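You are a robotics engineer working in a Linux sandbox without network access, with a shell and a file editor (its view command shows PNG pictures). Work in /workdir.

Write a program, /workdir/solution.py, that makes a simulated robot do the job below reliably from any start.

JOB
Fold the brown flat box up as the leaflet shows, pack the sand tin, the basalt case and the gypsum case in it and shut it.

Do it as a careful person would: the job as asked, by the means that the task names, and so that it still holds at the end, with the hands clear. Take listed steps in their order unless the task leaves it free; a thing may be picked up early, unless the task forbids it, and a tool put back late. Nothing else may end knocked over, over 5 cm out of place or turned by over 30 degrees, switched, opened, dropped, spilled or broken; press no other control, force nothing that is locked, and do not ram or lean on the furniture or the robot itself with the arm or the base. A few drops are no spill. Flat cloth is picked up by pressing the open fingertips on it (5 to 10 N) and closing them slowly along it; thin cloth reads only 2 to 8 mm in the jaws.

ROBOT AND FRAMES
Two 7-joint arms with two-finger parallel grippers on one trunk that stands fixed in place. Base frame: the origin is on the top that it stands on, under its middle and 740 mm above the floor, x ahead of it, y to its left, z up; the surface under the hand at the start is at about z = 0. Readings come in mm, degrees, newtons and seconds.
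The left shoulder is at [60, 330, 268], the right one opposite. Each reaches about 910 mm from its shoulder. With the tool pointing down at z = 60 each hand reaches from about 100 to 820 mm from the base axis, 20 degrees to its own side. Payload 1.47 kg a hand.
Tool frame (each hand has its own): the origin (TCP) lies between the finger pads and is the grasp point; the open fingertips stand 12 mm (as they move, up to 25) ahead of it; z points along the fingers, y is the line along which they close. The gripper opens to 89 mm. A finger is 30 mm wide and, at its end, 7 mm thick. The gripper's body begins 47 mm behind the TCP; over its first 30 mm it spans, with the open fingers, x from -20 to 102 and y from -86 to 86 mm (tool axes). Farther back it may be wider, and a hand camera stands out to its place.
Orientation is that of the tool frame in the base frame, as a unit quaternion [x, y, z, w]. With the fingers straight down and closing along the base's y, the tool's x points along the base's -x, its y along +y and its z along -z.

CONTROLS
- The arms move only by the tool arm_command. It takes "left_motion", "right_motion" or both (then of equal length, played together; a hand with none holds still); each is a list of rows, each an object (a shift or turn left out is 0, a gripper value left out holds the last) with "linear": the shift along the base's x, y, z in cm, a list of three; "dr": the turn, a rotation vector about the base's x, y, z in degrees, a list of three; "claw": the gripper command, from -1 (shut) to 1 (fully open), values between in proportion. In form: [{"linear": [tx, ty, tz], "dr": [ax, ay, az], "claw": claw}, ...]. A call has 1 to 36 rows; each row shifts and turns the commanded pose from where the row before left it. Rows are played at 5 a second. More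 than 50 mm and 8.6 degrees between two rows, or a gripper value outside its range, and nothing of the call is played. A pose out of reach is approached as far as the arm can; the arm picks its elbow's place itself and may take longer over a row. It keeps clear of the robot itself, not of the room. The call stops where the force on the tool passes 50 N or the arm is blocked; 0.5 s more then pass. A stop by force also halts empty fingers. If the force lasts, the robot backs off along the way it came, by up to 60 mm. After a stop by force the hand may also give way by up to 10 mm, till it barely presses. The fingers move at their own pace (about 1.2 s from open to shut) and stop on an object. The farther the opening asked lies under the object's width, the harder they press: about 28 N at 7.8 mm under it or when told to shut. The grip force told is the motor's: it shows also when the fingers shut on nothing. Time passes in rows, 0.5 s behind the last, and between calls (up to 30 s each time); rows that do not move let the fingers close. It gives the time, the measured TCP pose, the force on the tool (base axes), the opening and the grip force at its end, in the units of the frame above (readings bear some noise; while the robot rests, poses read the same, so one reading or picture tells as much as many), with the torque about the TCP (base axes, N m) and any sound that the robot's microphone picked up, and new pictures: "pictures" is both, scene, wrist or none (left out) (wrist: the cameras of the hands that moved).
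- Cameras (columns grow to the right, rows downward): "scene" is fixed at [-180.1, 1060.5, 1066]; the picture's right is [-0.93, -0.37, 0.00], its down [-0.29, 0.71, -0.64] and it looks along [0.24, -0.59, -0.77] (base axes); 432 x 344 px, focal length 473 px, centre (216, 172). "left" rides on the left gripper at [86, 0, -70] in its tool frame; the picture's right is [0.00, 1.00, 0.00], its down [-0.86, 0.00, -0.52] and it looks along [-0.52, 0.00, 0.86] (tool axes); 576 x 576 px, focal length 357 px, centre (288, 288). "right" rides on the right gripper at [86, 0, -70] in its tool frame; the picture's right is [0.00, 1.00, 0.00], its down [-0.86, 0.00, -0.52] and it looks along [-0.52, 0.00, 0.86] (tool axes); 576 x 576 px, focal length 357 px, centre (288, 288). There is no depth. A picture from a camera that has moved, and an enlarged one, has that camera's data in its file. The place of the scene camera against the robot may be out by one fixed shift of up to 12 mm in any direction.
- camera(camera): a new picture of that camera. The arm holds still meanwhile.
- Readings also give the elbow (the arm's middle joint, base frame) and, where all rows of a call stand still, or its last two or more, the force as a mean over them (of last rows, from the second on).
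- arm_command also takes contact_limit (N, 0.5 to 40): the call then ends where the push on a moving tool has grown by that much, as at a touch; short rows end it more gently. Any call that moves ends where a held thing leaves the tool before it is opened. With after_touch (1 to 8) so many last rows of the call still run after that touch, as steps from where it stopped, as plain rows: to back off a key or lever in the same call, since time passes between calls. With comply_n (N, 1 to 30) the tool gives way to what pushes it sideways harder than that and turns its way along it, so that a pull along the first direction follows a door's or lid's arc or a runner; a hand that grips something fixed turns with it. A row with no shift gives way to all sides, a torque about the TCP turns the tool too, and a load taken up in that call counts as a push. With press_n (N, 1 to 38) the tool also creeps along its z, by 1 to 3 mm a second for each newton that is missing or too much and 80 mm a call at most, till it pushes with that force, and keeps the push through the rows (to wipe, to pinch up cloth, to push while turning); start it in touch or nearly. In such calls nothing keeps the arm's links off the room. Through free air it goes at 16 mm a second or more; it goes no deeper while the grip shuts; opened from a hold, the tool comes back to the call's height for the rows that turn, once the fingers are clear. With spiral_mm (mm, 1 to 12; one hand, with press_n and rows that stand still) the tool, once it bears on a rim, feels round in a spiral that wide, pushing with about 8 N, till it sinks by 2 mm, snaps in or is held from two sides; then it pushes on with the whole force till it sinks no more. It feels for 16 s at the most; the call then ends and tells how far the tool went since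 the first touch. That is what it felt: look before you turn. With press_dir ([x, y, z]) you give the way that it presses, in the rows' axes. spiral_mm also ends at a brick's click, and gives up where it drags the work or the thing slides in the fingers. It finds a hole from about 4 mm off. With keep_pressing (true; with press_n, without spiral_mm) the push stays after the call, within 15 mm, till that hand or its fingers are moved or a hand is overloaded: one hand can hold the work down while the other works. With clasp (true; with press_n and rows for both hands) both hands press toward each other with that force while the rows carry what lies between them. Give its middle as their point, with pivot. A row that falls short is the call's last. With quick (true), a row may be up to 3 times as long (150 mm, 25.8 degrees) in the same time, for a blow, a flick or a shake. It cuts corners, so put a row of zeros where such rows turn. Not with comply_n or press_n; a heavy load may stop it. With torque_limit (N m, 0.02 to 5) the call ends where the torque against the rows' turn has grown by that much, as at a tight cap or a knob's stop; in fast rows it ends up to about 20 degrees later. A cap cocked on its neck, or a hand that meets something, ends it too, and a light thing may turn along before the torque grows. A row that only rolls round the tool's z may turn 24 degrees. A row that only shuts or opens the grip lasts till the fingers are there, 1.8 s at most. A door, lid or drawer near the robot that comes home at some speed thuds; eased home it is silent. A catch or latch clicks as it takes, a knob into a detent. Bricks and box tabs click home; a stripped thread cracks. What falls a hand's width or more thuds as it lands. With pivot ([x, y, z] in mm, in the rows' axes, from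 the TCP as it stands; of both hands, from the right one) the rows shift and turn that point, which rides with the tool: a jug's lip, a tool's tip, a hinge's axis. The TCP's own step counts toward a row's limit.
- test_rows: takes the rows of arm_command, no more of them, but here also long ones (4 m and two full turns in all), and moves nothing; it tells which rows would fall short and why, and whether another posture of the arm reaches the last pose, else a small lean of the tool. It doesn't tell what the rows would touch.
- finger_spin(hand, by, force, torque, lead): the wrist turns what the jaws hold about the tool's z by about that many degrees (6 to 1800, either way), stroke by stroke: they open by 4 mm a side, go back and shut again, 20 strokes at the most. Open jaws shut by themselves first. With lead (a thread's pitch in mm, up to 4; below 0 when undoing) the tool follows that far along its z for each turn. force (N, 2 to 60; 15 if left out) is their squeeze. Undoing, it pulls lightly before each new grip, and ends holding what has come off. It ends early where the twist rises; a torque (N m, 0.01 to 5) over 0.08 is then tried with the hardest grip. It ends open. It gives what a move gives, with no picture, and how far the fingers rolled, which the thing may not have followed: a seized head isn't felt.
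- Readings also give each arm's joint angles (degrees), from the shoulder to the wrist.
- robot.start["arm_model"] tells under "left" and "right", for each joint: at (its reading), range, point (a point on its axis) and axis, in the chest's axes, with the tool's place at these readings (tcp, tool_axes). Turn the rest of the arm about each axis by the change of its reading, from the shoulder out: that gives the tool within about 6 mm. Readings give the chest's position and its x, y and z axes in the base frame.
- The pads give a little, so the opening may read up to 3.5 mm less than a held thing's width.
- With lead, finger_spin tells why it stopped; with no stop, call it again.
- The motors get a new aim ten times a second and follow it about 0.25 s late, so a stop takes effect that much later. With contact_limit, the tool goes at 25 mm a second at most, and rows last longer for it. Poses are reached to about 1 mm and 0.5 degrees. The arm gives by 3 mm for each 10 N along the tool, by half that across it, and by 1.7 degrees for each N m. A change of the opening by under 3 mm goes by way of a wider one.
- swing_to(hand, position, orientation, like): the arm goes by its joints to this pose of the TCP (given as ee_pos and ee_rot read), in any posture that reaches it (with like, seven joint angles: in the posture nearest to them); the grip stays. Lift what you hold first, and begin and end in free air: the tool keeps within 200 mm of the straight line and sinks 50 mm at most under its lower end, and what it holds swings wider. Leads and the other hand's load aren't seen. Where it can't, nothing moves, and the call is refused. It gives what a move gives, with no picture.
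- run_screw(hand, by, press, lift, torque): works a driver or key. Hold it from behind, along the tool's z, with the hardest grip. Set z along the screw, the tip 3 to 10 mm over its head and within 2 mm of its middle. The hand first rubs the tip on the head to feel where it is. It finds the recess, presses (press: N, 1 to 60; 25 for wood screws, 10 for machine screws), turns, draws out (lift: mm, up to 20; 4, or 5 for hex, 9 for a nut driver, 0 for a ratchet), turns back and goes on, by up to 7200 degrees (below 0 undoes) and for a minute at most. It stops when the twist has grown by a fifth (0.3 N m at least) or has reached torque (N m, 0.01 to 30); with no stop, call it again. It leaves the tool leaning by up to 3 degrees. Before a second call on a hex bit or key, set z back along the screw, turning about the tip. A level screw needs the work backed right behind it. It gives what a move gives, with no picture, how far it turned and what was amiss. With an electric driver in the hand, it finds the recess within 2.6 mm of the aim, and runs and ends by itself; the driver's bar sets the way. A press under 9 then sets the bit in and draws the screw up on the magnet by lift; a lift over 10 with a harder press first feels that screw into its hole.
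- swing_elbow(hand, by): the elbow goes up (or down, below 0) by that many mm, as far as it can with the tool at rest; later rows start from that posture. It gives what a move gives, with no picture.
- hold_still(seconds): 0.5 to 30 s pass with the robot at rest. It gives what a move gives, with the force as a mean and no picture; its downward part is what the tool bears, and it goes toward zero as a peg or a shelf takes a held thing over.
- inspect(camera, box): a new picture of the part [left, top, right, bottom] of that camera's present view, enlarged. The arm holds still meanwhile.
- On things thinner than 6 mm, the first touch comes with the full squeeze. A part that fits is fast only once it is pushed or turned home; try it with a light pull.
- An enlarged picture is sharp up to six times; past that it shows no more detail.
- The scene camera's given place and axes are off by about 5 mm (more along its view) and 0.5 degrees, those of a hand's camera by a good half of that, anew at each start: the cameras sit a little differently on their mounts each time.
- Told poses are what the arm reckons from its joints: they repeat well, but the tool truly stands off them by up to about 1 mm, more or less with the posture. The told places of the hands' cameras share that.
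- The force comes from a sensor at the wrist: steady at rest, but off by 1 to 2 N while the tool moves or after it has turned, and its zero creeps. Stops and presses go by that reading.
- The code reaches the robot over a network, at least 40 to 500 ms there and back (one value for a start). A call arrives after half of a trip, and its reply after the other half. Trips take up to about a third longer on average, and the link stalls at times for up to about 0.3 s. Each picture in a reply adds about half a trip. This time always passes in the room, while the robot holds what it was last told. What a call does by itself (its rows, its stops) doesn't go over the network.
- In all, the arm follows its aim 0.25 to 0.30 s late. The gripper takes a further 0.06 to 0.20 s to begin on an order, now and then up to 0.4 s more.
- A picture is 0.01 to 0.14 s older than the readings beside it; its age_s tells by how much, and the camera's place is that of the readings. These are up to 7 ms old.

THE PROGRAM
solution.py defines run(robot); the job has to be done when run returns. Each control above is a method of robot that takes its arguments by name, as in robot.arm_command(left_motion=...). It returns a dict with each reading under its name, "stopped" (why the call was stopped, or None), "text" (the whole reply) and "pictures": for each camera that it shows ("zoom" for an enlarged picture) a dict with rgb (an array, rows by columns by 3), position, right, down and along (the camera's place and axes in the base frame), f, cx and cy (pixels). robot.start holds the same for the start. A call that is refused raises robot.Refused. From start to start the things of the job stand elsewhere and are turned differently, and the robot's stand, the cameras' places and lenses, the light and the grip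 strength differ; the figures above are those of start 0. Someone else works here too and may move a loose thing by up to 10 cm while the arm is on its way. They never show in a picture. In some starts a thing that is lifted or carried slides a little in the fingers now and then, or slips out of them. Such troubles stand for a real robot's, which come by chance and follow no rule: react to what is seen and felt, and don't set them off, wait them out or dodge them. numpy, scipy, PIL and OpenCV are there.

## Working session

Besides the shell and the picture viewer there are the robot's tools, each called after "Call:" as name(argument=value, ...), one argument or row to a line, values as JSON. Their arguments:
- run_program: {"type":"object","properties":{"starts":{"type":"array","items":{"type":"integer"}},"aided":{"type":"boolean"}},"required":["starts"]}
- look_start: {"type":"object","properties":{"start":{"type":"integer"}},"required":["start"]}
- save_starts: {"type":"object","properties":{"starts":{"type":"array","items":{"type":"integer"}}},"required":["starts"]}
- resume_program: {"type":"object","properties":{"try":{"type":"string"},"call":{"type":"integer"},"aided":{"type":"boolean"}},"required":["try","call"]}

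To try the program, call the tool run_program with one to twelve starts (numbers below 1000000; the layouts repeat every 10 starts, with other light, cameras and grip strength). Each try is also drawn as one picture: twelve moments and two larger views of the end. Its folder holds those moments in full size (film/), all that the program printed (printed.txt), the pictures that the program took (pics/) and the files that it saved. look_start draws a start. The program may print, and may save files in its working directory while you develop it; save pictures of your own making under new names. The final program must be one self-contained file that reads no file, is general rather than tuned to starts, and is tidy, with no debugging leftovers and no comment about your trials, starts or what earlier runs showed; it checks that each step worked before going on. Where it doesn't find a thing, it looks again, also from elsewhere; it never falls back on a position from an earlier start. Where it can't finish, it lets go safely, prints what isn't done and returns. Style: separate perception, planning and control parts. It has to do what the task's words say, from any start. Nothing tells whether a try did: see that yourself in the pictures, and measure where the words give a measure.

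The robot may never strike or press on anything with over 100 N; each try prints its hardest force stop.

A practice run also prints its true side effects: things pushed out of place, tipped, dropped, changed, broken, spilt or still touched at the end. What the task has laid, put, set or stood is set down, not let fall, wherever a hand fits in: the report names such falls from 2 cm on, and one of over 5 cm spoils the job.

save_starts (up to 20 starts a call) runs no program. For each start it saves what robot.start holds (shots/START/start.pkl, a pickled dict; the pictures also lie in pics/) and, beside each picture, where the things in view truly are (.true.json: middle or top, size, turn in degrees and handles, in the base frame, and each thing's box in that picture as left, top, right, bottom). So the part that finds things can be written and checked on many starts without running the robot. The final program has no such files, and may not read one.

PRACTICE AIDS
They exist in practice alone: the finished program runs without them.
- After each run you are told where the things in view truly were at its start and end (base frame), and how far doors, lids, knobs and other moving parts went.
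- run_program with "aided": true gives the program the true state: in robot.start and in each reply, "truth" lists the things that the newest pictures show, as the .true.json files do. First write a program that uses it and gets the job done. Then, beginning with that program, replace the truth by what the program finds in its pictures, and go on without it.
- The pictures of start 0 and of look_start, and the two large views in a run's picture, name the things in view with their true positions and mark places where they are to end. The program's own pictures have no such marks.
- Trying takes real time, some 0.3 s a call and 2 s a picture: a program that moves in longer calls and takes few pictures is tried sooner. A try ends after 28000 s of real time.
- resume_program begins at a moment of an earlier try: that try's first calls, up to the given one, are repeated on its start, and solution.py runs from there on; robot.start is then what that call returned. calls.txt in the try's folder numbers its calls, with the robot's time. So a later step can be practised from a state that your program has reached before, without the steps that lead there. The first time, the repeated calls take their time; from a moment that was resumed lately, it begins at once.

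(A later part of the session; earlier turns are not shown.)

View /workdir/runs/055_start137/film.png

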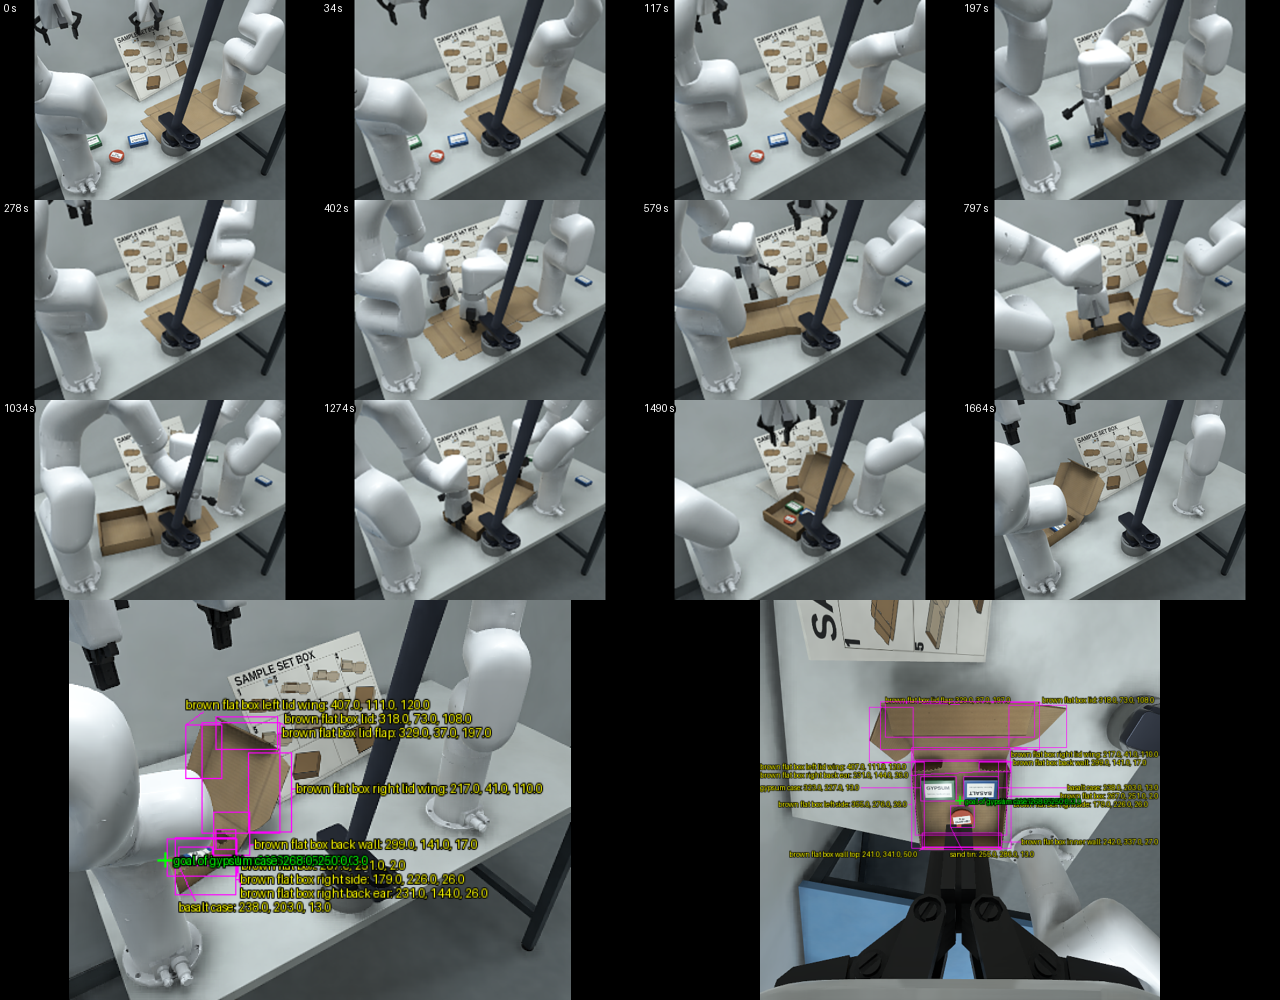

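```bash
cd /workdir && wc -l src/*.py && cat src/10_geometry.py src/15_robot.py src/20_box.py
```

```text
   146 src/10_geometry.py
   128 src/15_robot.py
   144 src/20_box.py
   381 src/30_perception.py
   262 src/40_steps.py
   430 src/45_planner.py
   419 src/50_control.py
   279 src/60_job.py
  2189 total
"""Folds the flat mailer box, packs the three samples into it and shuts it.

Parts: models (geometry, robot, box), perception, planning, control, and the job.
Lengths are in mm, angles in degrees and forces in N.
"""
import collections
import contextlib
import itertools
from dataclasses import dataclass, field, replace

import cv2
import numpy as np
from scipy.ndimage import map_coordinates
from scipy.optimize import least_squares
from scipy.sparse import csr_matrix
from scipy.sparse.csgraph import dijkstra
from scipy.spatial import cKDTree
from scipy.spatial.transform import Rotation

# ======================================================================
# Models: geometry
# ======================================================================

UP = np.array([0.0, 0.0, 1.0])
HANDS = ("left", "right")


class Setback(Exception):
    """A step did not go as planned; it may be tried again."""


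def vec(x, y, z=0.0):
    return np.array([x, y, z], float)


def sin(angle):
    return np.sin(np.radians(angle))


def cos(angle):
    return np.cos(np.radians(angle))


def wrap(angle):
    return (angle + 180.0) % 360.0 - 180.0


def norm(vectors):
    return np.linalg.norm(vectors, axis=-1)


def bearing(vectors):
    return np.degrees(np.arctan2(vectors[..., 1], vectors[..., 0]))


def turn(rotation_vector):
    return Rotation.from_rotvec(rotation_vector, degrees=True).as_matrix()


def turn_between(first, second):
    return Rotation.from_matrix(second @ np.swapaxes(first, -1, -2)).as_rotvec(degrees=True)


def down(heading):
    """Tool axes with the fingers straight down and the camera's side toward the heading."""
    return turn(np.multiply.outer(heading, UP)) * [1.0, -1.0, -1.0]


def leaning(axes, toward, angle):
    """The tool axes with the top of the hand leant toward a level direction."""
    return turn(np.cross(UP, toward) * angle) @ axes


def other(hand):
    return HANDS[1 - HANDS.index(hand)]


@dataclass(frozen=True, eq=False)
class Pose:
    """A tool pose, with the opening asked for (None: as it is) and the force to exert."""
    p: np.ndarray
    axes: np.ndarray
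    gap: float = None
    push: np.ndarray = field(default_factory=lambda: np.zeros(3))

    def moved(self, shift):
        return replace(self, p=self.p + shift)

    def at_height(self, z):
        return Pose(vec(self.p[0], self.p[1], z), self.axes, self.gap)

    def opened(self, gap):
        return replace(self, gap=gap)

    def pushing(self, force):
        return replace(self, push=np.asarray(force, float))


@dataclass(frozen=True)
class Place:
    """Where a thing stands on the table; maps its own frame to the base frame."""
    x: float
    y: float
    yaw: float

    @property
    def origin(self):
        return vec(self.x, self.y)

    @property
    def axes(self):
        c, s = cos(self.yaw), sin(self.yaw)
        return np.array([[c, -s, 0.0], [s, c, 0.0], [0.0, 0.0, 1.0]])

    @property
    def array(self):
        return np.array([self.x, self.y, self.yaw], float)

    def point(self, local):
        return np.asarray(local, float) @ self.axes.T + self.origin

    def local(self, point):
        return (np.asarray(point, float) - self.origin) @ self.axes

    def pose(self, local):
        return Pose(self.point(local.p), self.axes @ local.axes, local.gap, self.axes @ local.push)


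def placed(places, points):
    """Points (k, 3) of a thing's frame for each row (x, y, yaw) of places: (n, k, 3)."""
    c, s = cos(places[:, 2:3]), sin(places[:, 2:3])
    x = places[:, 0:1] + c * points[:, 0] - s * points[:, 1]
    y = places[:, 1:2] + s * points[:, 0] + c * points[:, 1]
    return np.stack([x, y, np.broadcast_to(points[:, 2], x.shape)], -1)


def grid(*ranges):
    return np.stack(np.meshgrid(*ranges, indexing="ij"), -1).reshape(-1, len(ranges)).astype(float)


def distances(first, second):
    """All distances between two sets of points (..., n, 3) and (..., m, 3)."""
    square = (first ** 2).sum(-1)[..., None] + (second ** 2).sum(-1)[..., None, :]
    return np.sqrt(np.maximum(square - 2 * first @ np.swapaxes(second, -1, -2), 0))


# ======================================================================
# Models: the robot
# ======================================================================

UPPER_ARM = (293.0, 52.5)        # along the link, and its offset
FOREARM = (342.5, 77.5)
WRIST = (247.0, 76.0)            # from the TCP back along the tool, then toward the shoulder
WRIST_REACH = (128.0, 645.0)     # least and greatest distance of the wrist from the shoulder
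TURN_LIMIT = 172.0               # of the first and the last joint
JOINT_GIVE = np.array([0.2, 0.9, 1.5, 1.2, 5.0, 2.7, 3.0]) * 1e-6   # rad per N mm
WIDE_OPEN = 89.0
FINGER_HALF_WIDTH = 15.0

# Balls (x, y, z, radius) that enclose the hand, in its tool frame, and the mast, in the base frame.
HAND_BALLS = np.array([
    (0, 0, -251, 44), (0, 0, -206, 44), (0, 0, -156, 47), (0, 0, -106, 48), (0, 23, -68, 32),
    (0, -23, -68, 32), (0, 0, -30, 44), (-37, 0, -80, 24), (55, 0, -101, 24), (94, 0, -82, 27)], float)
FINGER_BALLS = np.array([(0, 1, 8, 17), (0, -1, 8, 17), (0, 1, -30, 36), (0, -1, -30, 36)], float)
ARM_RADII = np.array([58, 58, 55, 55, 55, 55, 60, 60, 62, 50], float)
SHOULDER_BALLS = 2
SHOULDER_BULGE = 78.0            # of the first ball from the first joint's axis
BALL_RADII = np.concatenate([ARM_RADII, HAND_BALLS[:, 3], FINGER_BALLS[:, 3]])
MAST_BALLS = np.array(
    [(0, 0, 10, 52), (0, 0, 45, 50), (5, 0, 80, 42), (-55, 0, 85, 42)]
    + [(-20 - 0.25 * (z - 120), 0, z, 28) for z in range(120, 640, 40)], float)
FOOT_RADIUS = 66.0


def tip_reach(gap):
    """How far the fingertips stand ahead of the TCP at this opening."""
    return float(np.interp(gap, [0, 11, 22, 33, 44, 56, 67, 78, 89],
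                           [24.4, 25.1, 25.2, 24.8, 23.7, 21.8, 19.3, 16.0, 12.0]))


def tip_at(point, axes, gap=0.0):
    """The pose that has the middle of the fingertips at the point."""
    return Pose(np.asarray(point, float) - axes[:, 2] * tip_reach(gap), axes, gap)


class Arm:
    """Kinematics, bulk and give of one arm, with its elbow straight up."""

    def __init__(self, hand, start):
        self.model = start["arm_model"][hand]
        self.shoulder = np.add(start["chest position"], self.model["point"][0])
        self.sign = np.sign(self.model["axis"][0][2])
        self.column = np.array([(*self.shoulder[:2], z, FOOT_RADIUS) for z in range(0, 301, 50)])

    def give(self, joints):
        """The matrix that takes a force at the fingertips to their deflection."""
        axes, shift, points, lines = np.eye(3), np.zeros(3), [], []
        for angle, zero, point, line in zip(joints, self.model["at"], self.model["point"], self.model["axis"]):
            points.append(axes @ point + shift)
            lines.append(axes @ line)
            axes = axes @ turn(np.multiply(line, angle - zero))
            shift = points[-1] - axes @ point
        along = axes @ self.model["tool_axes"][2]
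        levers = np.cross(lines, axes @ self.model["tcp"] + shift + tip_reach(0) * along - points)
        return levers.T * JOINT_GIVE @ levers + 0.074 * np.eye(3) + 0.173 * np.outer(along, along)

    def plane(self, p, axes):
        """For poses (n): the arm's level direction, its wrist in that plane and the pitch of both links."""
        top = p - WRIST[0] * axes[:, :, 2] - self.shoulder
        radius = norm(top[:, :2])
        wrist = np.stack([radius - WRIST[1], top[:, 2]], -1)
        span, upper, fore = norm(wrist), norm(UPPER_ARM), norm(FOREARM)
        opening = np.degrees(np.arccos(np.clip((span ** 2 + upper ** 2 - fore ** 2) / (2 * span * upper), -1, 1)))
        rise = bearing(wrist) + opening
        elbow = upper * np.stack([cos(rise), sin(rise)], -1)
        upper_pitch = 90 - rise - bearing(np.array(UPPER_ARM))
        fore_pitch = 90 + bearing(wrist - elbow) - bearing(np.array(FOREARM))
        return top * [1, 1, 0] / np.maximum(radius, 1)[:, None], wrist, upper_pitch, fore_pitch

    def postures(self, p, axes):
        """Poses (n) as rows of angles: the arm's azimuth, the pitch of both links, the hand's twist and its two tilts."""
        out, _, upper, fore = self.plane(p, axes)
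        own = turn(np.outer(-bearing(out), UP)) @ axes
        across = np.cross(-UP, own[..., 2])
        size = norm(across)[:, None]
        tilt = across / np.maximum(size, 1e-9) * np.degrees(np.arcsin(np.minimum(size, 1)))
        return np.column_stack([bearing(out), upper, fore, bearing((turn(-tilt) @ own)[..., 0]), tilt[:, :2]])

    def posture(self, pose):
        return self.postures(pose.p[None], pose.axes[None])[0]

    def upright_postures(self, rows):
        """The postures for rows of azimuth, radius, height and twist of an upright hand."""
        azimuth, radius, z, twist = np.transpose(rows)
        p = np.stack([self.shoulder[0] + radius * cos(azimuth), self.shoulder[1] + radius * sin(azimuth), z], -1)
        return self.postures(p, down(azimuth + np.clip(twist, -150, 150)))

    def poses(self, postures):
        azimuth, upper, fore, twist, tilt_x, tilt_y = postures.T
        rise, fall = 90 - upper - bearing(np.array(UPPER_ARM)), fore - 90 + bearing(np.array(FOREARM))
        radius = norm(UPPER_ARM) * cos(rise) + norm(FOREARM) * cos(fall) + WRIST[1]
        top = np.stack([radius * cos(azimuth), radius * sin(azimuth),
                        norm(UPPER_ARM) * sin(rise) + norm(FOREARM) * sin(fall)], -1)
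        axes = turn(np.outer(azimuth, UP)) @ turn(np.stack([tilt_x, tilt_y, 0 * twist], -1)) @ down(twist)
        return self.shoulder + top + WRIST[0] * axes[..., 2], axes

    def pose(self, posture):
        return Pose(*(part[0] for part in self.poses(posture[None])))

    def joints(self, posture):
        azimuth, upper, fore, twist = posture[:4]
        return [float(a) for a in (self.sign * azimuth, upper, 0, 180 - upper - fore, 0, fore, -self.sign * twist)]

    def balls(self, p, axes, gap):
        """For poses (n): the centres of the enclosing balls (n, k, 3) and the room left to the joints' ends."""
        out, wrist, upper, fore = self.plane(p, axes)
        inward = self.sign * np.cross(UP, out)
        rise = UP * cos(upper)[:, None] + out * sin(upper)[:, None]
        back = UP * cos(fore)[:, None] - out * sin(fore)[:, None]
        centre = self.shoulder + out * wrist[:, :1] + UP * wrist[:, 1:]
        arm = [self.shoulder + rise * length + inward * bulge
               for length, bulge in ((0, SHOULDER_BULGE), (90, 60), (200, 10), (290, 55))]
        arm += [centre + back * length for length in (295, 220, 150, 80, 5)] + [centre + 10 * out + 75 * axes[:, :, 2]]
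        fingers = np.tile(FINGER_BALLS[:, :3], (len(p), 1, 1))
        fingers[..., 1] *= np.reshape(gap, (-1, 1)) / 2 + 1
        local = np.concatenate([np.tile(HAND_BALLS[:, :3], (len(p), 1, 1)), fingers], 1)
        hand = p[:, None] + local @ np.swapaxes(axes, 1, 2)
        twist = wrap(bearing(axes[:, :, 0]) - bearing(out))
        span = norm(wrist)
        spare = np.min([span - WRIST_REACH[0], WRIST_REACH[1] - span, wrist[:, 0] - 90,
                        TURN_LIMIT - abs(twist), TURN_LIMIT - abs(bearing(out))], 0)
        return np.concatenate([np.stack(arm, 1), hand], 1), spare


# ======================================================================
# Models: the box and the samples
# ======================================================================
# Box frame: the origin lies under the middle of the bottom, v points to the lid, u across.

CARD = 3.0
WALL_HEIGHT = 51.0


@dataclass(frozen=True)
class Panel:
    parent: str
    hinge: tuple      # a point (u, v) of the crease on the flat blank
    out: tuple        # the way from the crease to the free edge
    width: float      # from the crease to the free edge
    outline: tuple


def both_sides(*half):
    return half + tuple((-u, v) for u, v in reversed(half))


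def blank():
    """The panels of the blank, each after the one that it hangs on."""
    panels = {
        "bottom": Panel(None, (0, 0), (0, 1), 0, both_sides((91.5, -96.4), (91.5, 96.5))),
        "front wall": Panel("bottom", (0, -96.4), (0, -1), 47.6, both_sides((92, -96.4), (92, -144))),
        "wall top": Panel("front wall", (0, -144), (0, -1), 7, both_sides((88, -144), (87.7, -151))),
        "inner wall": Panel("wall top", (0, -151), (0, -1), 44, both_sides(
            (87.7, -151), (85.2, -195), (67, -195), (66, -198), (34, -198), (33, -195))),
        "back wall": Panel("bottom", (0, 96.5), (0, 1), 48.5, both_sides((91.5, 96.5), (91.5, 145))),
        "lid": Panel("back wall", (0, 145), (0, 1), 183.5, both_sides((87.5, 145), (87.5, 328.5))),
        "flap": Panel("lid", (0, 328.5), (0, 1), 39, both_sides((82.5, 328.5), (71.2, 367.5))),
    }
    for side, s in (("left", -1), ("right", 1)):
        def outline(*points):
            return tuple((s * u, v) for u, v in points)
        panels[f"{side} side"] = Panel("bottom", (s * 91.5, 0), (s, 0), 48, outline(
            (91.5, -94), (138.5, -94), (138.5, 95), (91.5, 95)))
        panels[f"{side} front ear"] = Panel(f"{side} side", (s * 91.5, -92.5), (0, -1), 59.5, outline(
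            (94, -92.5), (136.3, -92.5), (136.3, -132), (126.2, -152), (94, -152)))
        panels[f"{side} back ear"] = Panel(f"{side} side", (s * 91.5, 94), (0, 1), 55, outline(
            (94, 94), (136.4, 94), (136.4, 129), (126.7, 149), (94, 149)))
        panels[f"{side} wing"] = Panel("lid", (s * 87.5, 0), (s, 0), 38.8, outline(
            (87.5, 151.3), (94.5, 153), (102.2, 157.5), (110, 166), (118, 178), (126.3, 194),
            (126.3, 307), (87.5, 322)))
    return panels


PANELS = blank()
FLAT = dict.fromkeys(PANELS, 0.0)
OUTLINES = {name: np.array([(u, v, CARD / 2) for u, v in panel.outline]) for name, panel in PANELS.items()}


def panel_frames(angles):
    """For each panel, the turn and shift that take it from the flat blank to these crease angles."""
    frames = {None: (np.eye(3), np.zeros(3))}
    for name, panel in PANELS.items():
        axes, shift = frames[panel.parent]
        hinge = vec(*panel.hinge, CARD / 2)
        folded = axes @ turn(vec(panel.out[1], -panel.out[0]) * angles[name])
        frames[name] = folded, shift + axes @ hinge - folded @ hinge
    return frames


def folded(points_by_panel, angles):
    frames = panel_frames(angles)
    return np.concatenate([points @ frames[name][0].T + frames[name][1] for name, points in points_by_panel.items()])


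def along_outline(outline, spacing):
    """Points along a closed outline, clear of its corners, and the outline's direction at each."""
    points, directions = [], []
    for a, b in zip(outline, np.roll(outline, -1, 0)):
        count = int(norm(b - a) / spacing)
        points += [a + (b - a) * (k + 0.5) / count for k in range(count)]
        directions += [(b - a) / norm(b - a)] * count
    return np.reshape(points, (-1, 3)), np.reshape(directions, (-1, 3))


def covering(outline, spacing=25):
    """Points all over a panel."""
    low, high = outline.min(0), outline.max(0)
    inner = grid(*(np.arange(low[k] + spacing, high[k] - spacing / 2, spacing) for k in (0, 1)), [CARD / 2])
    return np.concatenate([outline, along_outline(outline, spacing)[0], inner])


EDGE_SAMPLES = {name: along_outline(outline, 7) for name, outline in OUTLINES.items()}
SURFACE = {name: covering(outline) for name, outline in OUTLINES.items()}


def front_locked(angles):
    return angles["front wall"] > 82 and angles["inner wall"] > 80


def wings_tucked(angles):
    return angles["back wall"] > 72 and angles["lid"] > 50 and min(angles["left wing"], angles["right wing"]) > 78


def loose_creases(angles):
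    """The creases that may have crept, each with the angle by which it is uncertain."""
    locked = ("front wall", "wall top", "inner wall") if front_locked(angles) else ()
    locked += ("flap",) if angles["back wall"] > 20 else ()
    locked += ("left wing", "right wing") if wings_tucked(angles) else ()
    locked += ("back wall",) if wings_tucked(angles) and angles["lid"] > 82 else ()
    return {name: 3.0 for name, angle in angles.items() if angle != 0 and name not in locked and "ear" not in name}


@dataclass(frozen=True)
class Box:
    place: Place
    angles: dict

    def bent(self, changes):
        return Box(self.place, {**self.angles, **changes})

    def surface(self):
        return self.place.point(folded(SURFACE, self.angles))

    def frames(self):
        axes, origin = self.place.axes, self.place.origin
        return {name: (axes @ a, axes @ b + origin) for name, (a, b) in panel_frames(self.angles).items()}


@dataclass(frozen=True, eq=False)
class Sample:
    hues: tuple           # the range of its colour's hue
    corners: np.ndarray   # of its coloured part
    grips: tuple          # (heading of the hand against it, width between the fingers)
    symmetry: int         # the turn after which it looks the same
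    slot: tuple           # where it goes in the box


SAMPLE_HEIGHT = 20.0
CASE_CORNERS = grid([-35, -12, 12, 35], [-24, 0, 24], [2, SAMPLE_HEIGHT])
CASE_GRIPS = ((0, 48), (180, 48), (90, 70), (-90, 70))
TIN_RIM = np.array([(26.5 * cos(a), 26.5 * sin(a), z) for a in range(0, 360, 15) for z in (14, SAMPLE_HEIGHT)])
SAMPLES = {
    "sand tin": Sample((-15, 20), TIN_RIM, tuple((a, 53) for a in range(0, 360, 30)), 15, (0, -36)),
    "basalt case": Sample((200, 245), CASE_CORNERS, CASE_GRIPS, 180, (40, 38)),
    "gypsum case": Sample((105, 170), CASE_CORNERS, CASE_GRIPS, 180, (-40, 38)),
}
```

```bash
cd /workdir && cat src/30_perception.py
```

```text
# ======================================================================
# Perception
# ======================================================================

CARD_WARMTH = 0.10     # (red - blue) over the sum of the colours, above which a pixel is card
LEAFLET_SIZE = (420.0, 200.0, 270.0)
TABLE_DEPTH = 695.0
TIPS_MIDDLE, TIPS_APART = vec(0, 20.0, 107.3), 98.3   # of the wide open fingers, in the camera's told axes


class View:
    """A picture of a hand camera: its geometry, and what each pixel shows."""

    def __init__(self, picture, hand, gap, screens, mount):
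        self.hand, self.focal = hand, picture["f"]
        self.centre = np.array([picture["cx"], picture["cy"]]) - 0.5
        self.told = (np.array(picture["position"], float),
                     np.stack([picture["right"], picture["down"], picture["along"]], 1))
        self.remount(mount)
        rgb = np.asarray(picture["rgb"], np.float32)
        self.shape = rgb.shape[:2]
        self.clear = ~self.screened(screens, gap)
        value = rgb.mean(2)
        neutral = self.clear & (np.ptp(rgb, axis=2) < 0.2 * value)
        neutral = neutral if neutral.sum() > 2000 else np.ones_like(neutral)
        white = np.median(rgb[neutral & (value >= np.percentile(value[neutral], 70))], 0)
        self.rgb = rgb / np.clip(white, 0.9 * white.mean(), 1.1 * white.mean())
        self.warmth = self.rgb[..., 0] - self.rgb[..., 2]
        smooth = cv2.GaussianBlur(self.rgb, (0, 0), 0.8)
        self.hue, self.saturation, self.value = cv2.split(cv2.cvtColor(smooth, cv2.COLOR_RGB2HSV))
        self.card = ((smooth[..., 0] - smooth[..., 2] > CARD_WARMTH * smooth.sum(2) + 0.01)
                     & (self.hue > 17) & (self.hue < 55))
        self.evidence = (self.clear * np.where(self.card, 1.0, -1.0 * (self.value > 0.25))).astype(np.float32)

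    def remount(self, mount):
        """Corrects the told camera; a mount is where it sees the middle of the fingertips, and how it is turned."""
        self.axes = self.told[1] @ turn(mount[3:])
        self.position = self.told[0] + self.told[1] @ TIPS_MIDDLE - self.axes @ mount[:3]

    def screened(self, balls, gap):
        """The pixels that the robot's body or this hand's own fingers may cover."""
        rows, columns = self.shape
        pixels = grid(np.arange(2, rows, 4), np.arange(2, columns, 4))[:, ::-1]
        to_balls = balls[:, :3] - self.position
        along = self.rays(pixels) @ to_balls.T
        hit = ((along > 0) & ((to_balls ** 2).sum(1) - along ** 2 < balls[:, 3] ** 2)).any(1)
        across, below = abs(pixels[:, 0] - self.centre[0]) / self.focal, (pixels[:, 1] - self.centre[1]) / self.focal
        depth = 97 + 0.86 * tip_reach(gap)
        past_tips = below - (24 - 0.52 * tip_reach(gap)) / depth + 0.03
        inner = gap / 2 / depth
        hit |= (past_tips > 0) & (across > 0.8 * inner - 0.03) & (across < inner + 0.12 + 0.9 * past_tips)
        hit |= below > 0.72
        return cv2.resize(hit.reshape(rows // 4, -1).astype(np.uint8), (columns, rows)) > 0

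    def project(self, points):
        local = (points - self.position) @ self.axes
        return self.centre + self.focal * local[..., :2] / np.maximum(local[..., 2:], 5.0)

    def rays(self, pixels):
        local = np.concatenate([(pixels - self.centre) / self.focal, np.ones_like(pixels[..., :1])], -1)
        return (local / norm(local)[..., None]) @ self.axes.T

    def on_level(self, pixels, z):
        rays = self.rays(pixels)
        return self.position + rays * (z - self.position[2]) / np.minimum(rays[..., 2:], -1e-3)

    def read(self, image, pixels):
        """The image's values at the nearest pixels, zero outside it."""
        column, row = np.rint(pixels[..., 0]).astype(int), np.rint(pixels[..., 1]).astype(int)
        inside = (column >= 0) & (column < self.shape[1]) & (row >= 0) & (row < self.shape[0])
        return image[row * inside, column * inside] * inside


def find_fingertips(views):
    """The middle of the wide open fingertips in the axes of their camera; they alone are dark in all its views."""
    dark = np.clip((0.62 - np.percentile([view.value for view in views], 85, axis=0)) / 0.3, 0, 1)
    rows, columns = np.indices(dark.shape) - views[0].centre[::-1, None, None]
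    tips = []
    for side in (-1, 1):
        finger = dark * (side * columns > 0) * (rows > 20)
        area = np.cumsum(finger.sum(1))
        end = finger * ((area > 60) & (area < 230))[:, None]
        tips.append(vec((end * columns).sum() / max(end.sum(), 1), np.interp(60, area, rows[:, 0] + 0.5), views[0].focal))
    middle = np.mean(tips, 0) * TIPS_APART / max(norm(tips[1] - tips[0]), 1)
    return middle if norm(middle - TIPS_MIDDLE) < 22 else TIPS_MIDDLE


# ---------------------------------------------------------------- the box

def silhouette(view, box):
    mask, frames = np.zeros(view.shape, np.uint8), box.frames()
    for name, outline in OUTLINES.items():
        axes, shift = frames[name]
        for face in (-CARD / 2, 0, CARD / 2):
            corners = view.project((outline + face * UP) @ axes.T + shift)
            cv2.fillPoly(mask, [np.rint(corners * 8).astype(np.int32)], 1, shift=3)
    return mask


def likeness(views, box):
    """Pixels of card less pixels of other things within the box's silhouettes."""
    return sum(float(view.evidence[silhouette(view, box) > 0].sum()) for view in views)


def search_place(views, angles, places):
    """Of these places, the one where a box with these angles covers the most card."""
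    points = folded(SURFACE, angles)[::2]
    blurred = [cv2.GaussianBlur(view.evidence, (0, 0), 3) for view in views]
    scores = [sum(view.read(image, view.project(placed(part, points))).sum(1) for view, image in zip(views, blurred))
              for part in np.array_split(places, len(places) // 500 + 1)]
    return Place(*places[np.argmax(np.concatenate(scores))])


def search_angles(views, box, choices):
    """The box with the best of these choices of crease angles."""
    return max((box.bent(choice) for choice in choices), key=lambda candidate: likeness(views, candidate))


def card_middle(views):
    """The middle of the largest patch of card on the table, or None."""
    xs, ys = np.arange(-500, 900, 8), np.arange(-900, 900, 8)
    cells = grid(xs, ys, [CARD])
    votes = sum(view.read(view.evidence, view.project(cells)) for view in views).reshape(len(xs), -1)
    patches = cv2.morphologyEx((votes > 0).astype(np.uint8), cv2.MORPH_OPEN, np.ones((7, 7)))
    count, labels = cv2.connectedComponents(patches)
    if count < 2:
        return None
    best = max(range(1, count), key=lambda label: votes[labels == label].sum())
    return cells[labels.ravel() == best].mean(0)


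class Contour:
    """Points on the box's silhouette in one view, matched with the edge of the card that is seen there."""

    def __init__(self, view, box, reach):
        self.view = view
        names = np.concatenate([[name] * len(points) for name, (points, _) in EDGE_SAMPLES.items()] * 2)
        flat, along = (np.concatenate([sample[k] for sample in EDGE_SAMPLES.values()] * 2) for k in (0, 1))
        self.panels = np.array([list(PANELS).index(name) for name in names])
        middle = self.project(box, flat)
        tangents = self.project(box, flat + along) - middle
        normals = tangents[:, ::-1] * [1, -1] / np.maximum(norm(tangents), 1e-6)[:, None]
        normals[len(normals) // 2:] *= -1
        outer_face = np.sign(((self.project(box, flat + UP) - middle) * normals).sum(1))
        flat = flat + np.outer(outer_face, UP) * CARD / 2
        pixels = self.project(box, flat)
        mask = silhouette(view, box)
        keep = norm(tangents) > 0.2
        for offset in (1.8, 3.5, 6):
            keep &= view.read(mask, pixels + offset * normals) == 0
            keep &= view.read(view.clear, pixels + offset * normals) & view.read(view.clear, pixels - offset * normals)
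        self.expected = self.panels[keep]
        offsets, found = self.edges(pixels[keep], normals[keep], reach)
        keep = np.flatnonzero(keep)[found]
        self.panels, self.flat, self.normals = self.panels[keep], flat[keep], normals[keep]
        self.seen = pixels[keep] + offsets[found, None] * self.normals

    def project(self, box, flat):
        frames = box.frames()
        axes, shifts = (np.array([frames[name][k] for name in PANELS])[self.panels] for k in (0, 1))
        return self.view.project(np.einsum("nij,nj->ni", axes, flat) + shifts)

    def edges(self, pixels, normals, reach):
        """Along each normal, how far out the card ends, and whether it does so within reach."""
        steps = np.arange(-reach - 4, reach + 4.1, 0.5)
        lines = pixels[:, None] + steps[:, None] * normals[:, None]
        card = self.view.read(self.view.card, lines).astype(float)
        sums = np.cumsum(card, 1)
        drop = (2 * sums[:, 8:-8] - sums[:, 2:-14] - sums[:, 14:-2]) / 6
        best = np.argmax(drop - 0.01 * abs(steps[8:-8]), 1)
        rows = np.arange(len(pixels))
        near = lines[rows[:, None], best[:, None] + np.arange(1, 16)]
        warmth = map_coordinates(self.view.warmth, [near[..., 1], near[..., 0]], order=1, mode="nearest")
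        inner, outer = warmth[:, :3].mean(1, keepdims=True), warmth[:, -3:].mean(1, keepdims=True)
        share = np.clip((warmth[:, 3:-3] - outer) / np.maximum(inner - outer, 1e-3), -0.1, 1.1)
        return steps[best + 4] - 0.25 + share.sum(1) / 2, drop[rows, best] > 0.6

    def misses(self, box):
        return ((self.project(box, self.flat) - self.seen) * self.normals).sum(1)


def fit_box(views, box, slack=None, mounts=None):
    """Refines the box's place, the angles named in slack and, if given, the cameras' mounts."""
    slack, hands = slack or {}, list(mounts or ())
    spread = np.concatenate([[20, 20, 5], list(slack.values())] + [[0.2, 0.2, 0.5, 0.4, 0.4, 0.4]] * len(hands))
    prior = np.concatenate([box.place.array, [box.angles[name] for name in slack]] + [mounts[hand] for hand in hands])

    def apply(values):
        for hand, mount in zip(hands, values[3 + len(slack):].reshape(-1, 6)):
            mounts[hand] = mount
        for view in views if hands else ():
            view.remount(mounts[view.hand])
        return Box(Place(*values[:3]), {**box.angles, **dict(zip(slack, values[3:]))})

    def residuals(change):
        trial = apply(prior + change * spread)
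        misses = np.concatenate([contour.misses(trial) for contour in contours])
        tempered = np.sign(misses) * reach / 4 * np.sqrt(np.log1p((4 * misses / reach) ** 2))   # against false edges
        return np.concatenate([tempered, change])

    change = np.zeros_like(prior)
    for reach in (24, 18, 14, 8, 4, 3) if hands else (14, 8, 4, 3):
        contours = [Contour(view, apply(prior + change * spread), reach) for view in views]
        change = least_squares(residuals, change, max_nfev=12).x
    return apply(prior + change * spread)


def agreement(views, box, within=2.5):
    """The share of the box's silhouette that is seen within so many mm of where it should be."""
    expected = matched = 0
    for view in views:
        pixels = max(2.0, within * view.focal / view.position[2])
        contour = Contour(view, box, np.ceil(pixels) + 1)
        expected += len(contour.expected)
        matched += (abs(contour.misses(box)) < pixels).sum()
    return (matched + 5) / (expected + 5)


def places_around(place, reach, slant):
    shifts = np.linspace(-reach, reach, 17)
    return place.array + grid(shifts, shifts, np.linspace(-slant, slant, 9))


def find_box(views, angles):
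    """The box with these angles, wherever it is."""
    middle = card_middle(views)
    if middle is None:
        raise Setback("no card is seen")
    centre, boxes = folded(SURFACE, angles).mean(0), []
    for yaw in range(0, 360, 60):
        place = Place(*(middle - Place(0, 0, yaw).point(centre))[:2], yaw)
        for reach, slant in ((100, 28), (20, 6)):
            place = search_place(views, angles, places_around(place, reach, slant))
        boxes.append(Box(place, angles))
    boxes = sorted(boxes, key=lambda box: likeness(views, box))[-3:]
    return max((fit_box(views, box) for box in boxes), key=lambda box: agreement(views, box))


def track_box(views, box, outcomes):
    """The box at or near its last place, with its angles as they are or as in one of the outcomes."""
    best = 0, box
    for reach, slant in ((0, 0), (50, 8), (150, 36)):
        place = search_place(views, box.angles, places_around(box.place, reach, slant)) if reach else box.place
        found = search_angles(views, fit_box(views, Box(place, box.angles)), [{}] + outcomes)
        found = fit_box(views, found, loose_creases(found.angles))
        best = max(best, (agreement(views, found), found), key=lambda scored: scored[0])
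        if best[0] > 0.9:
            break
    return best[1]


# ------------------------------------------------------------ the samples

def coloured_patches(view, hues):
    """Outlines of patches of these hues, and whether each has a white label; glare may pale the colour."""
    tinted = ((view.hue - hues[0]) % 360 < hues[1] - hues[0]) & (view.value > 0.1) & view.clear
    for saturation in (0.22, 0.13, 0.08):
        coloured = cv2.dilate((tinted & (view.saturation > saturation)).astype(np.uint8), np.ones((3, 3)))
        for outline in cv2.findContours(coloured, cv2.RETR_EXTERNAL, cv2.CHAIN_APPROX_SIMPLE)[0]:
            hull = cv2.convexHull(outline)
            if cv2.contourArea(hull) > 250:
                inside = cv2.fillConvexPoly(np.zeros(view.shape, np.uint8), hull, 1) > 0
                yield hull[:, 0], np.mean((view.saturation[inside] < 0.2) & (view.value[inside] > 0.4)) > 0.08


def sample_sightings(view, sample, level):
    """Places of the things of this sample's colour and shape, each with how badly it fits."""
    ways = np.stack([cos(np.arange(0, 360, 10)), sin(np.arange(0, 360, 10))])
    for hull, labelled in coloured_patches(view, sample.hues):
        extent = (hull @ ways).max(0) - 1
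        middle = view.on_level((hull.min(0) + hull.max(0)) / 2, level + 15)
        scale = norm(middle - view.position) / view.focal

        def misses(values):
            corners = Place(*values).point(sample.corners) + level * UP
            return ((view.project(corners) @ ways).max(0) - extent) * scale

        if scale < 3 and 800 < cv2.contourArea(hull) * scale ** 2 < 15000:
            fit = min((least_squares(misses, [*middle[:2], yaw], max_nfev=15) for yaw in range(1, sample.symmetry, 60)),
                      key=lambda result: result.cost)
            yield float(np.sqrt(np.mean(fit.fun ** 2))) + scale + 2 * (not labelled), Place(*fit.x)


def find_sample(views, sample, table, level=0.0, worst=5.0):
    sightings = [(badness, place) for view in views for badness, place in sample_sightings(view, sample, level)
                 if badness < worst and table.distance(place.origin) < 20]
    return min(sightings, key=lambda sighting: sighting[0])[1] if sightings else None


# ------------------------------------------------------- the surroundings

@dataclass(frozen=True, eq=False)
class Solid:
    """A convex body given by the outward normals and offsets of its faces."""
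    normals: np.ndarray
    offsets: np.ndarray

    def distance(self, points):
        return (points @ self.normals.T - self.offsets).max(-1)


def raised_points(views):
    """Points above the table, triangulated from features that two views share."""
    sift, features, points = cv2.SIFT_create(nfeatures=900), [], [np.zeros((0, 3))]
    for view in views:
        grey = np.clip(view.rgb.mean(2) * 200, 0, 255).astype(np.uint8)
        spots, looks = sift.detectAndCompute(grey, view.clear.astype(np.uint8))
        if len(spots) > 10:
            features.append((view.position, view.rays(np.array([spot.pt for spot in spots])), looks))
    for (from_a, rays_a, looks_a), (from_b, rays_b, looks_b) in itertools.combinations(features, 2):
        unlike = distances(looks_a, looks_b)
        nearest = np.partition(unlike, 1, axis=1)
        good = nearest[:, 0] < 0.75 * nearest[:, 1]
        a, b = rays_a[good], rays_b[unlike.argmin(1)[good]]
        overlap, base = (a * b).sum(1), from_b - from_a
        parallax = np.maximum(1 - overlap ** 2, 1e-9)
        on_a = from_a + a * ((a @ base - overlap * (b @ base)) / parallax)[:, None]
        on_b = from_b + b * ((overlap * (a @ base) - b @ base) / parallax)[:, None]
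        points.append(((on_a + on_b) / 2)[(norm(on_a - on_b) < 2.5) & (parallax > 0.015)])
    points = np.concatenate(points)
    return points[(points[:, 2] > 26) & (points[:, 2] < LEAFLET_SIZE[2]) & (norm(points[:, :2]) < 950)]


def find_leaflet(views):
    """The wedge that the standing leaflet takes up, or None."""
    points = raised_points(views)
    if len(points) < 25:
        return None
    a, b, c = points[np.random.default_rng(0).integers(len(points), size=(3, 400))]
    normals = np.cross(b - a, c - a)
    normals /= np.maximum(norm(normals), 1e-9)[:, None]
    near = abs(points @ normals.T - (a * normals).sum(1)) < 4
    face = points[near[:, np.argmax(near.sum(0) * (abs(abs(normals[:, 2]) - 0.45) < 0.3))]]
    if len(face) < 20:
        return None
    middle = face.mean(0)
    normal = np.linalg.svd(face - middle, full_matrices=False)[2][2]
    normal *= np.sign(normal[2])
    front = normal * [1, 1, 0] / norm(normal[:2])
    along = np.cross(UP, front)
    width, depth, height = LEAFLET_SIZE
    spread = np.sort(face @ along)
    first = spread[np.argmax(np.searchsorted(spread, spread + width) - np.arange(len(spread)))]
    first, last = np.percentile(spread[(spread >= first) & (spread <= first + width)], [0.5, 99.5])
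    foot = middle @ normal / norm(normal[:2])
    return Solid(np.array([normal, -front, along, -along, UP]), np.array(
        [middle @ normal, depth - foot, max(last, first + width), max(-first, width - last), height]))


def find_table(views, leaflet):
    """The table top around the robot, and the wall behind the leaflet."""
    ticks = np.arange(-900, 900, 5.0)
    cells = grid(ticks, ticks, [0])
    votes, looks = np.zeros(len(cells)), np.zeros(len(cells))
    for view in views:
        pixels = view.project(cells)
        seen = view.read(view.clear, pixels)
        for share in (0.05, 0.2, 0.35, 0.5):
            seen &= leaflet.distance(cells + share * (view.position - cells)) > 0
        top = view.card | ((view.value > 0.76) & (view.saturation < 0.15))
        votes += seen * np.where(view.read(top, pixels), 1, -1)
        looks += seen
    score = np.where(looks > 0, votes / np.maximum(looks, 1), -0.1).reshape(len(ticks), -1)
    origin, best = len(ticks) // 2, None
    for yaw in np.arange(-12, 12.1, 0.5):
        turned = cv2.warpAffine(score, cv2.getRotationMatrix2D((origin, origin), -yaw, 1), score.shape, borderValue=-1)
        spans = [slice(origin - 10, origin + 30), slice(origin - 60, origin + 60)]
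        for axis in (0, 1, 0, 1):
            sums = np.cumsum(turned[:, spans[1]].sum(1) if axis == 0 else turned[spans[0]].sum(0))
            spans[axis] = slice(np.argmin(sums[:origin]) + 1, origin + np.argmax(sums[origin:]) + 1)
        if best is None or turned[tuple(spans)].sum() > best[0]:
            best = turned[tuple(spans)].sum(), yaw, spans
    _, yaw, (rows, columns) = best
    x, y = Place(0, 0, yaw).axes.T[:2]
    ways = np.array([x, -x, y, -y])
    edges = np.array([ticks[rows.stop - 1], -ticks[rows.start], ticks[columns.stop - 1], -ticks[columns.start]])
    back = np.argmin(ways[:2] @ leaflet.normals[0])
    edges[back] = TABLE_DEPTH - edges[1 - back]   # a pale wall hides that edge
    return Solid(ways, edges), Solid(-ways[[back]], -edges[[back]] - 10)
```

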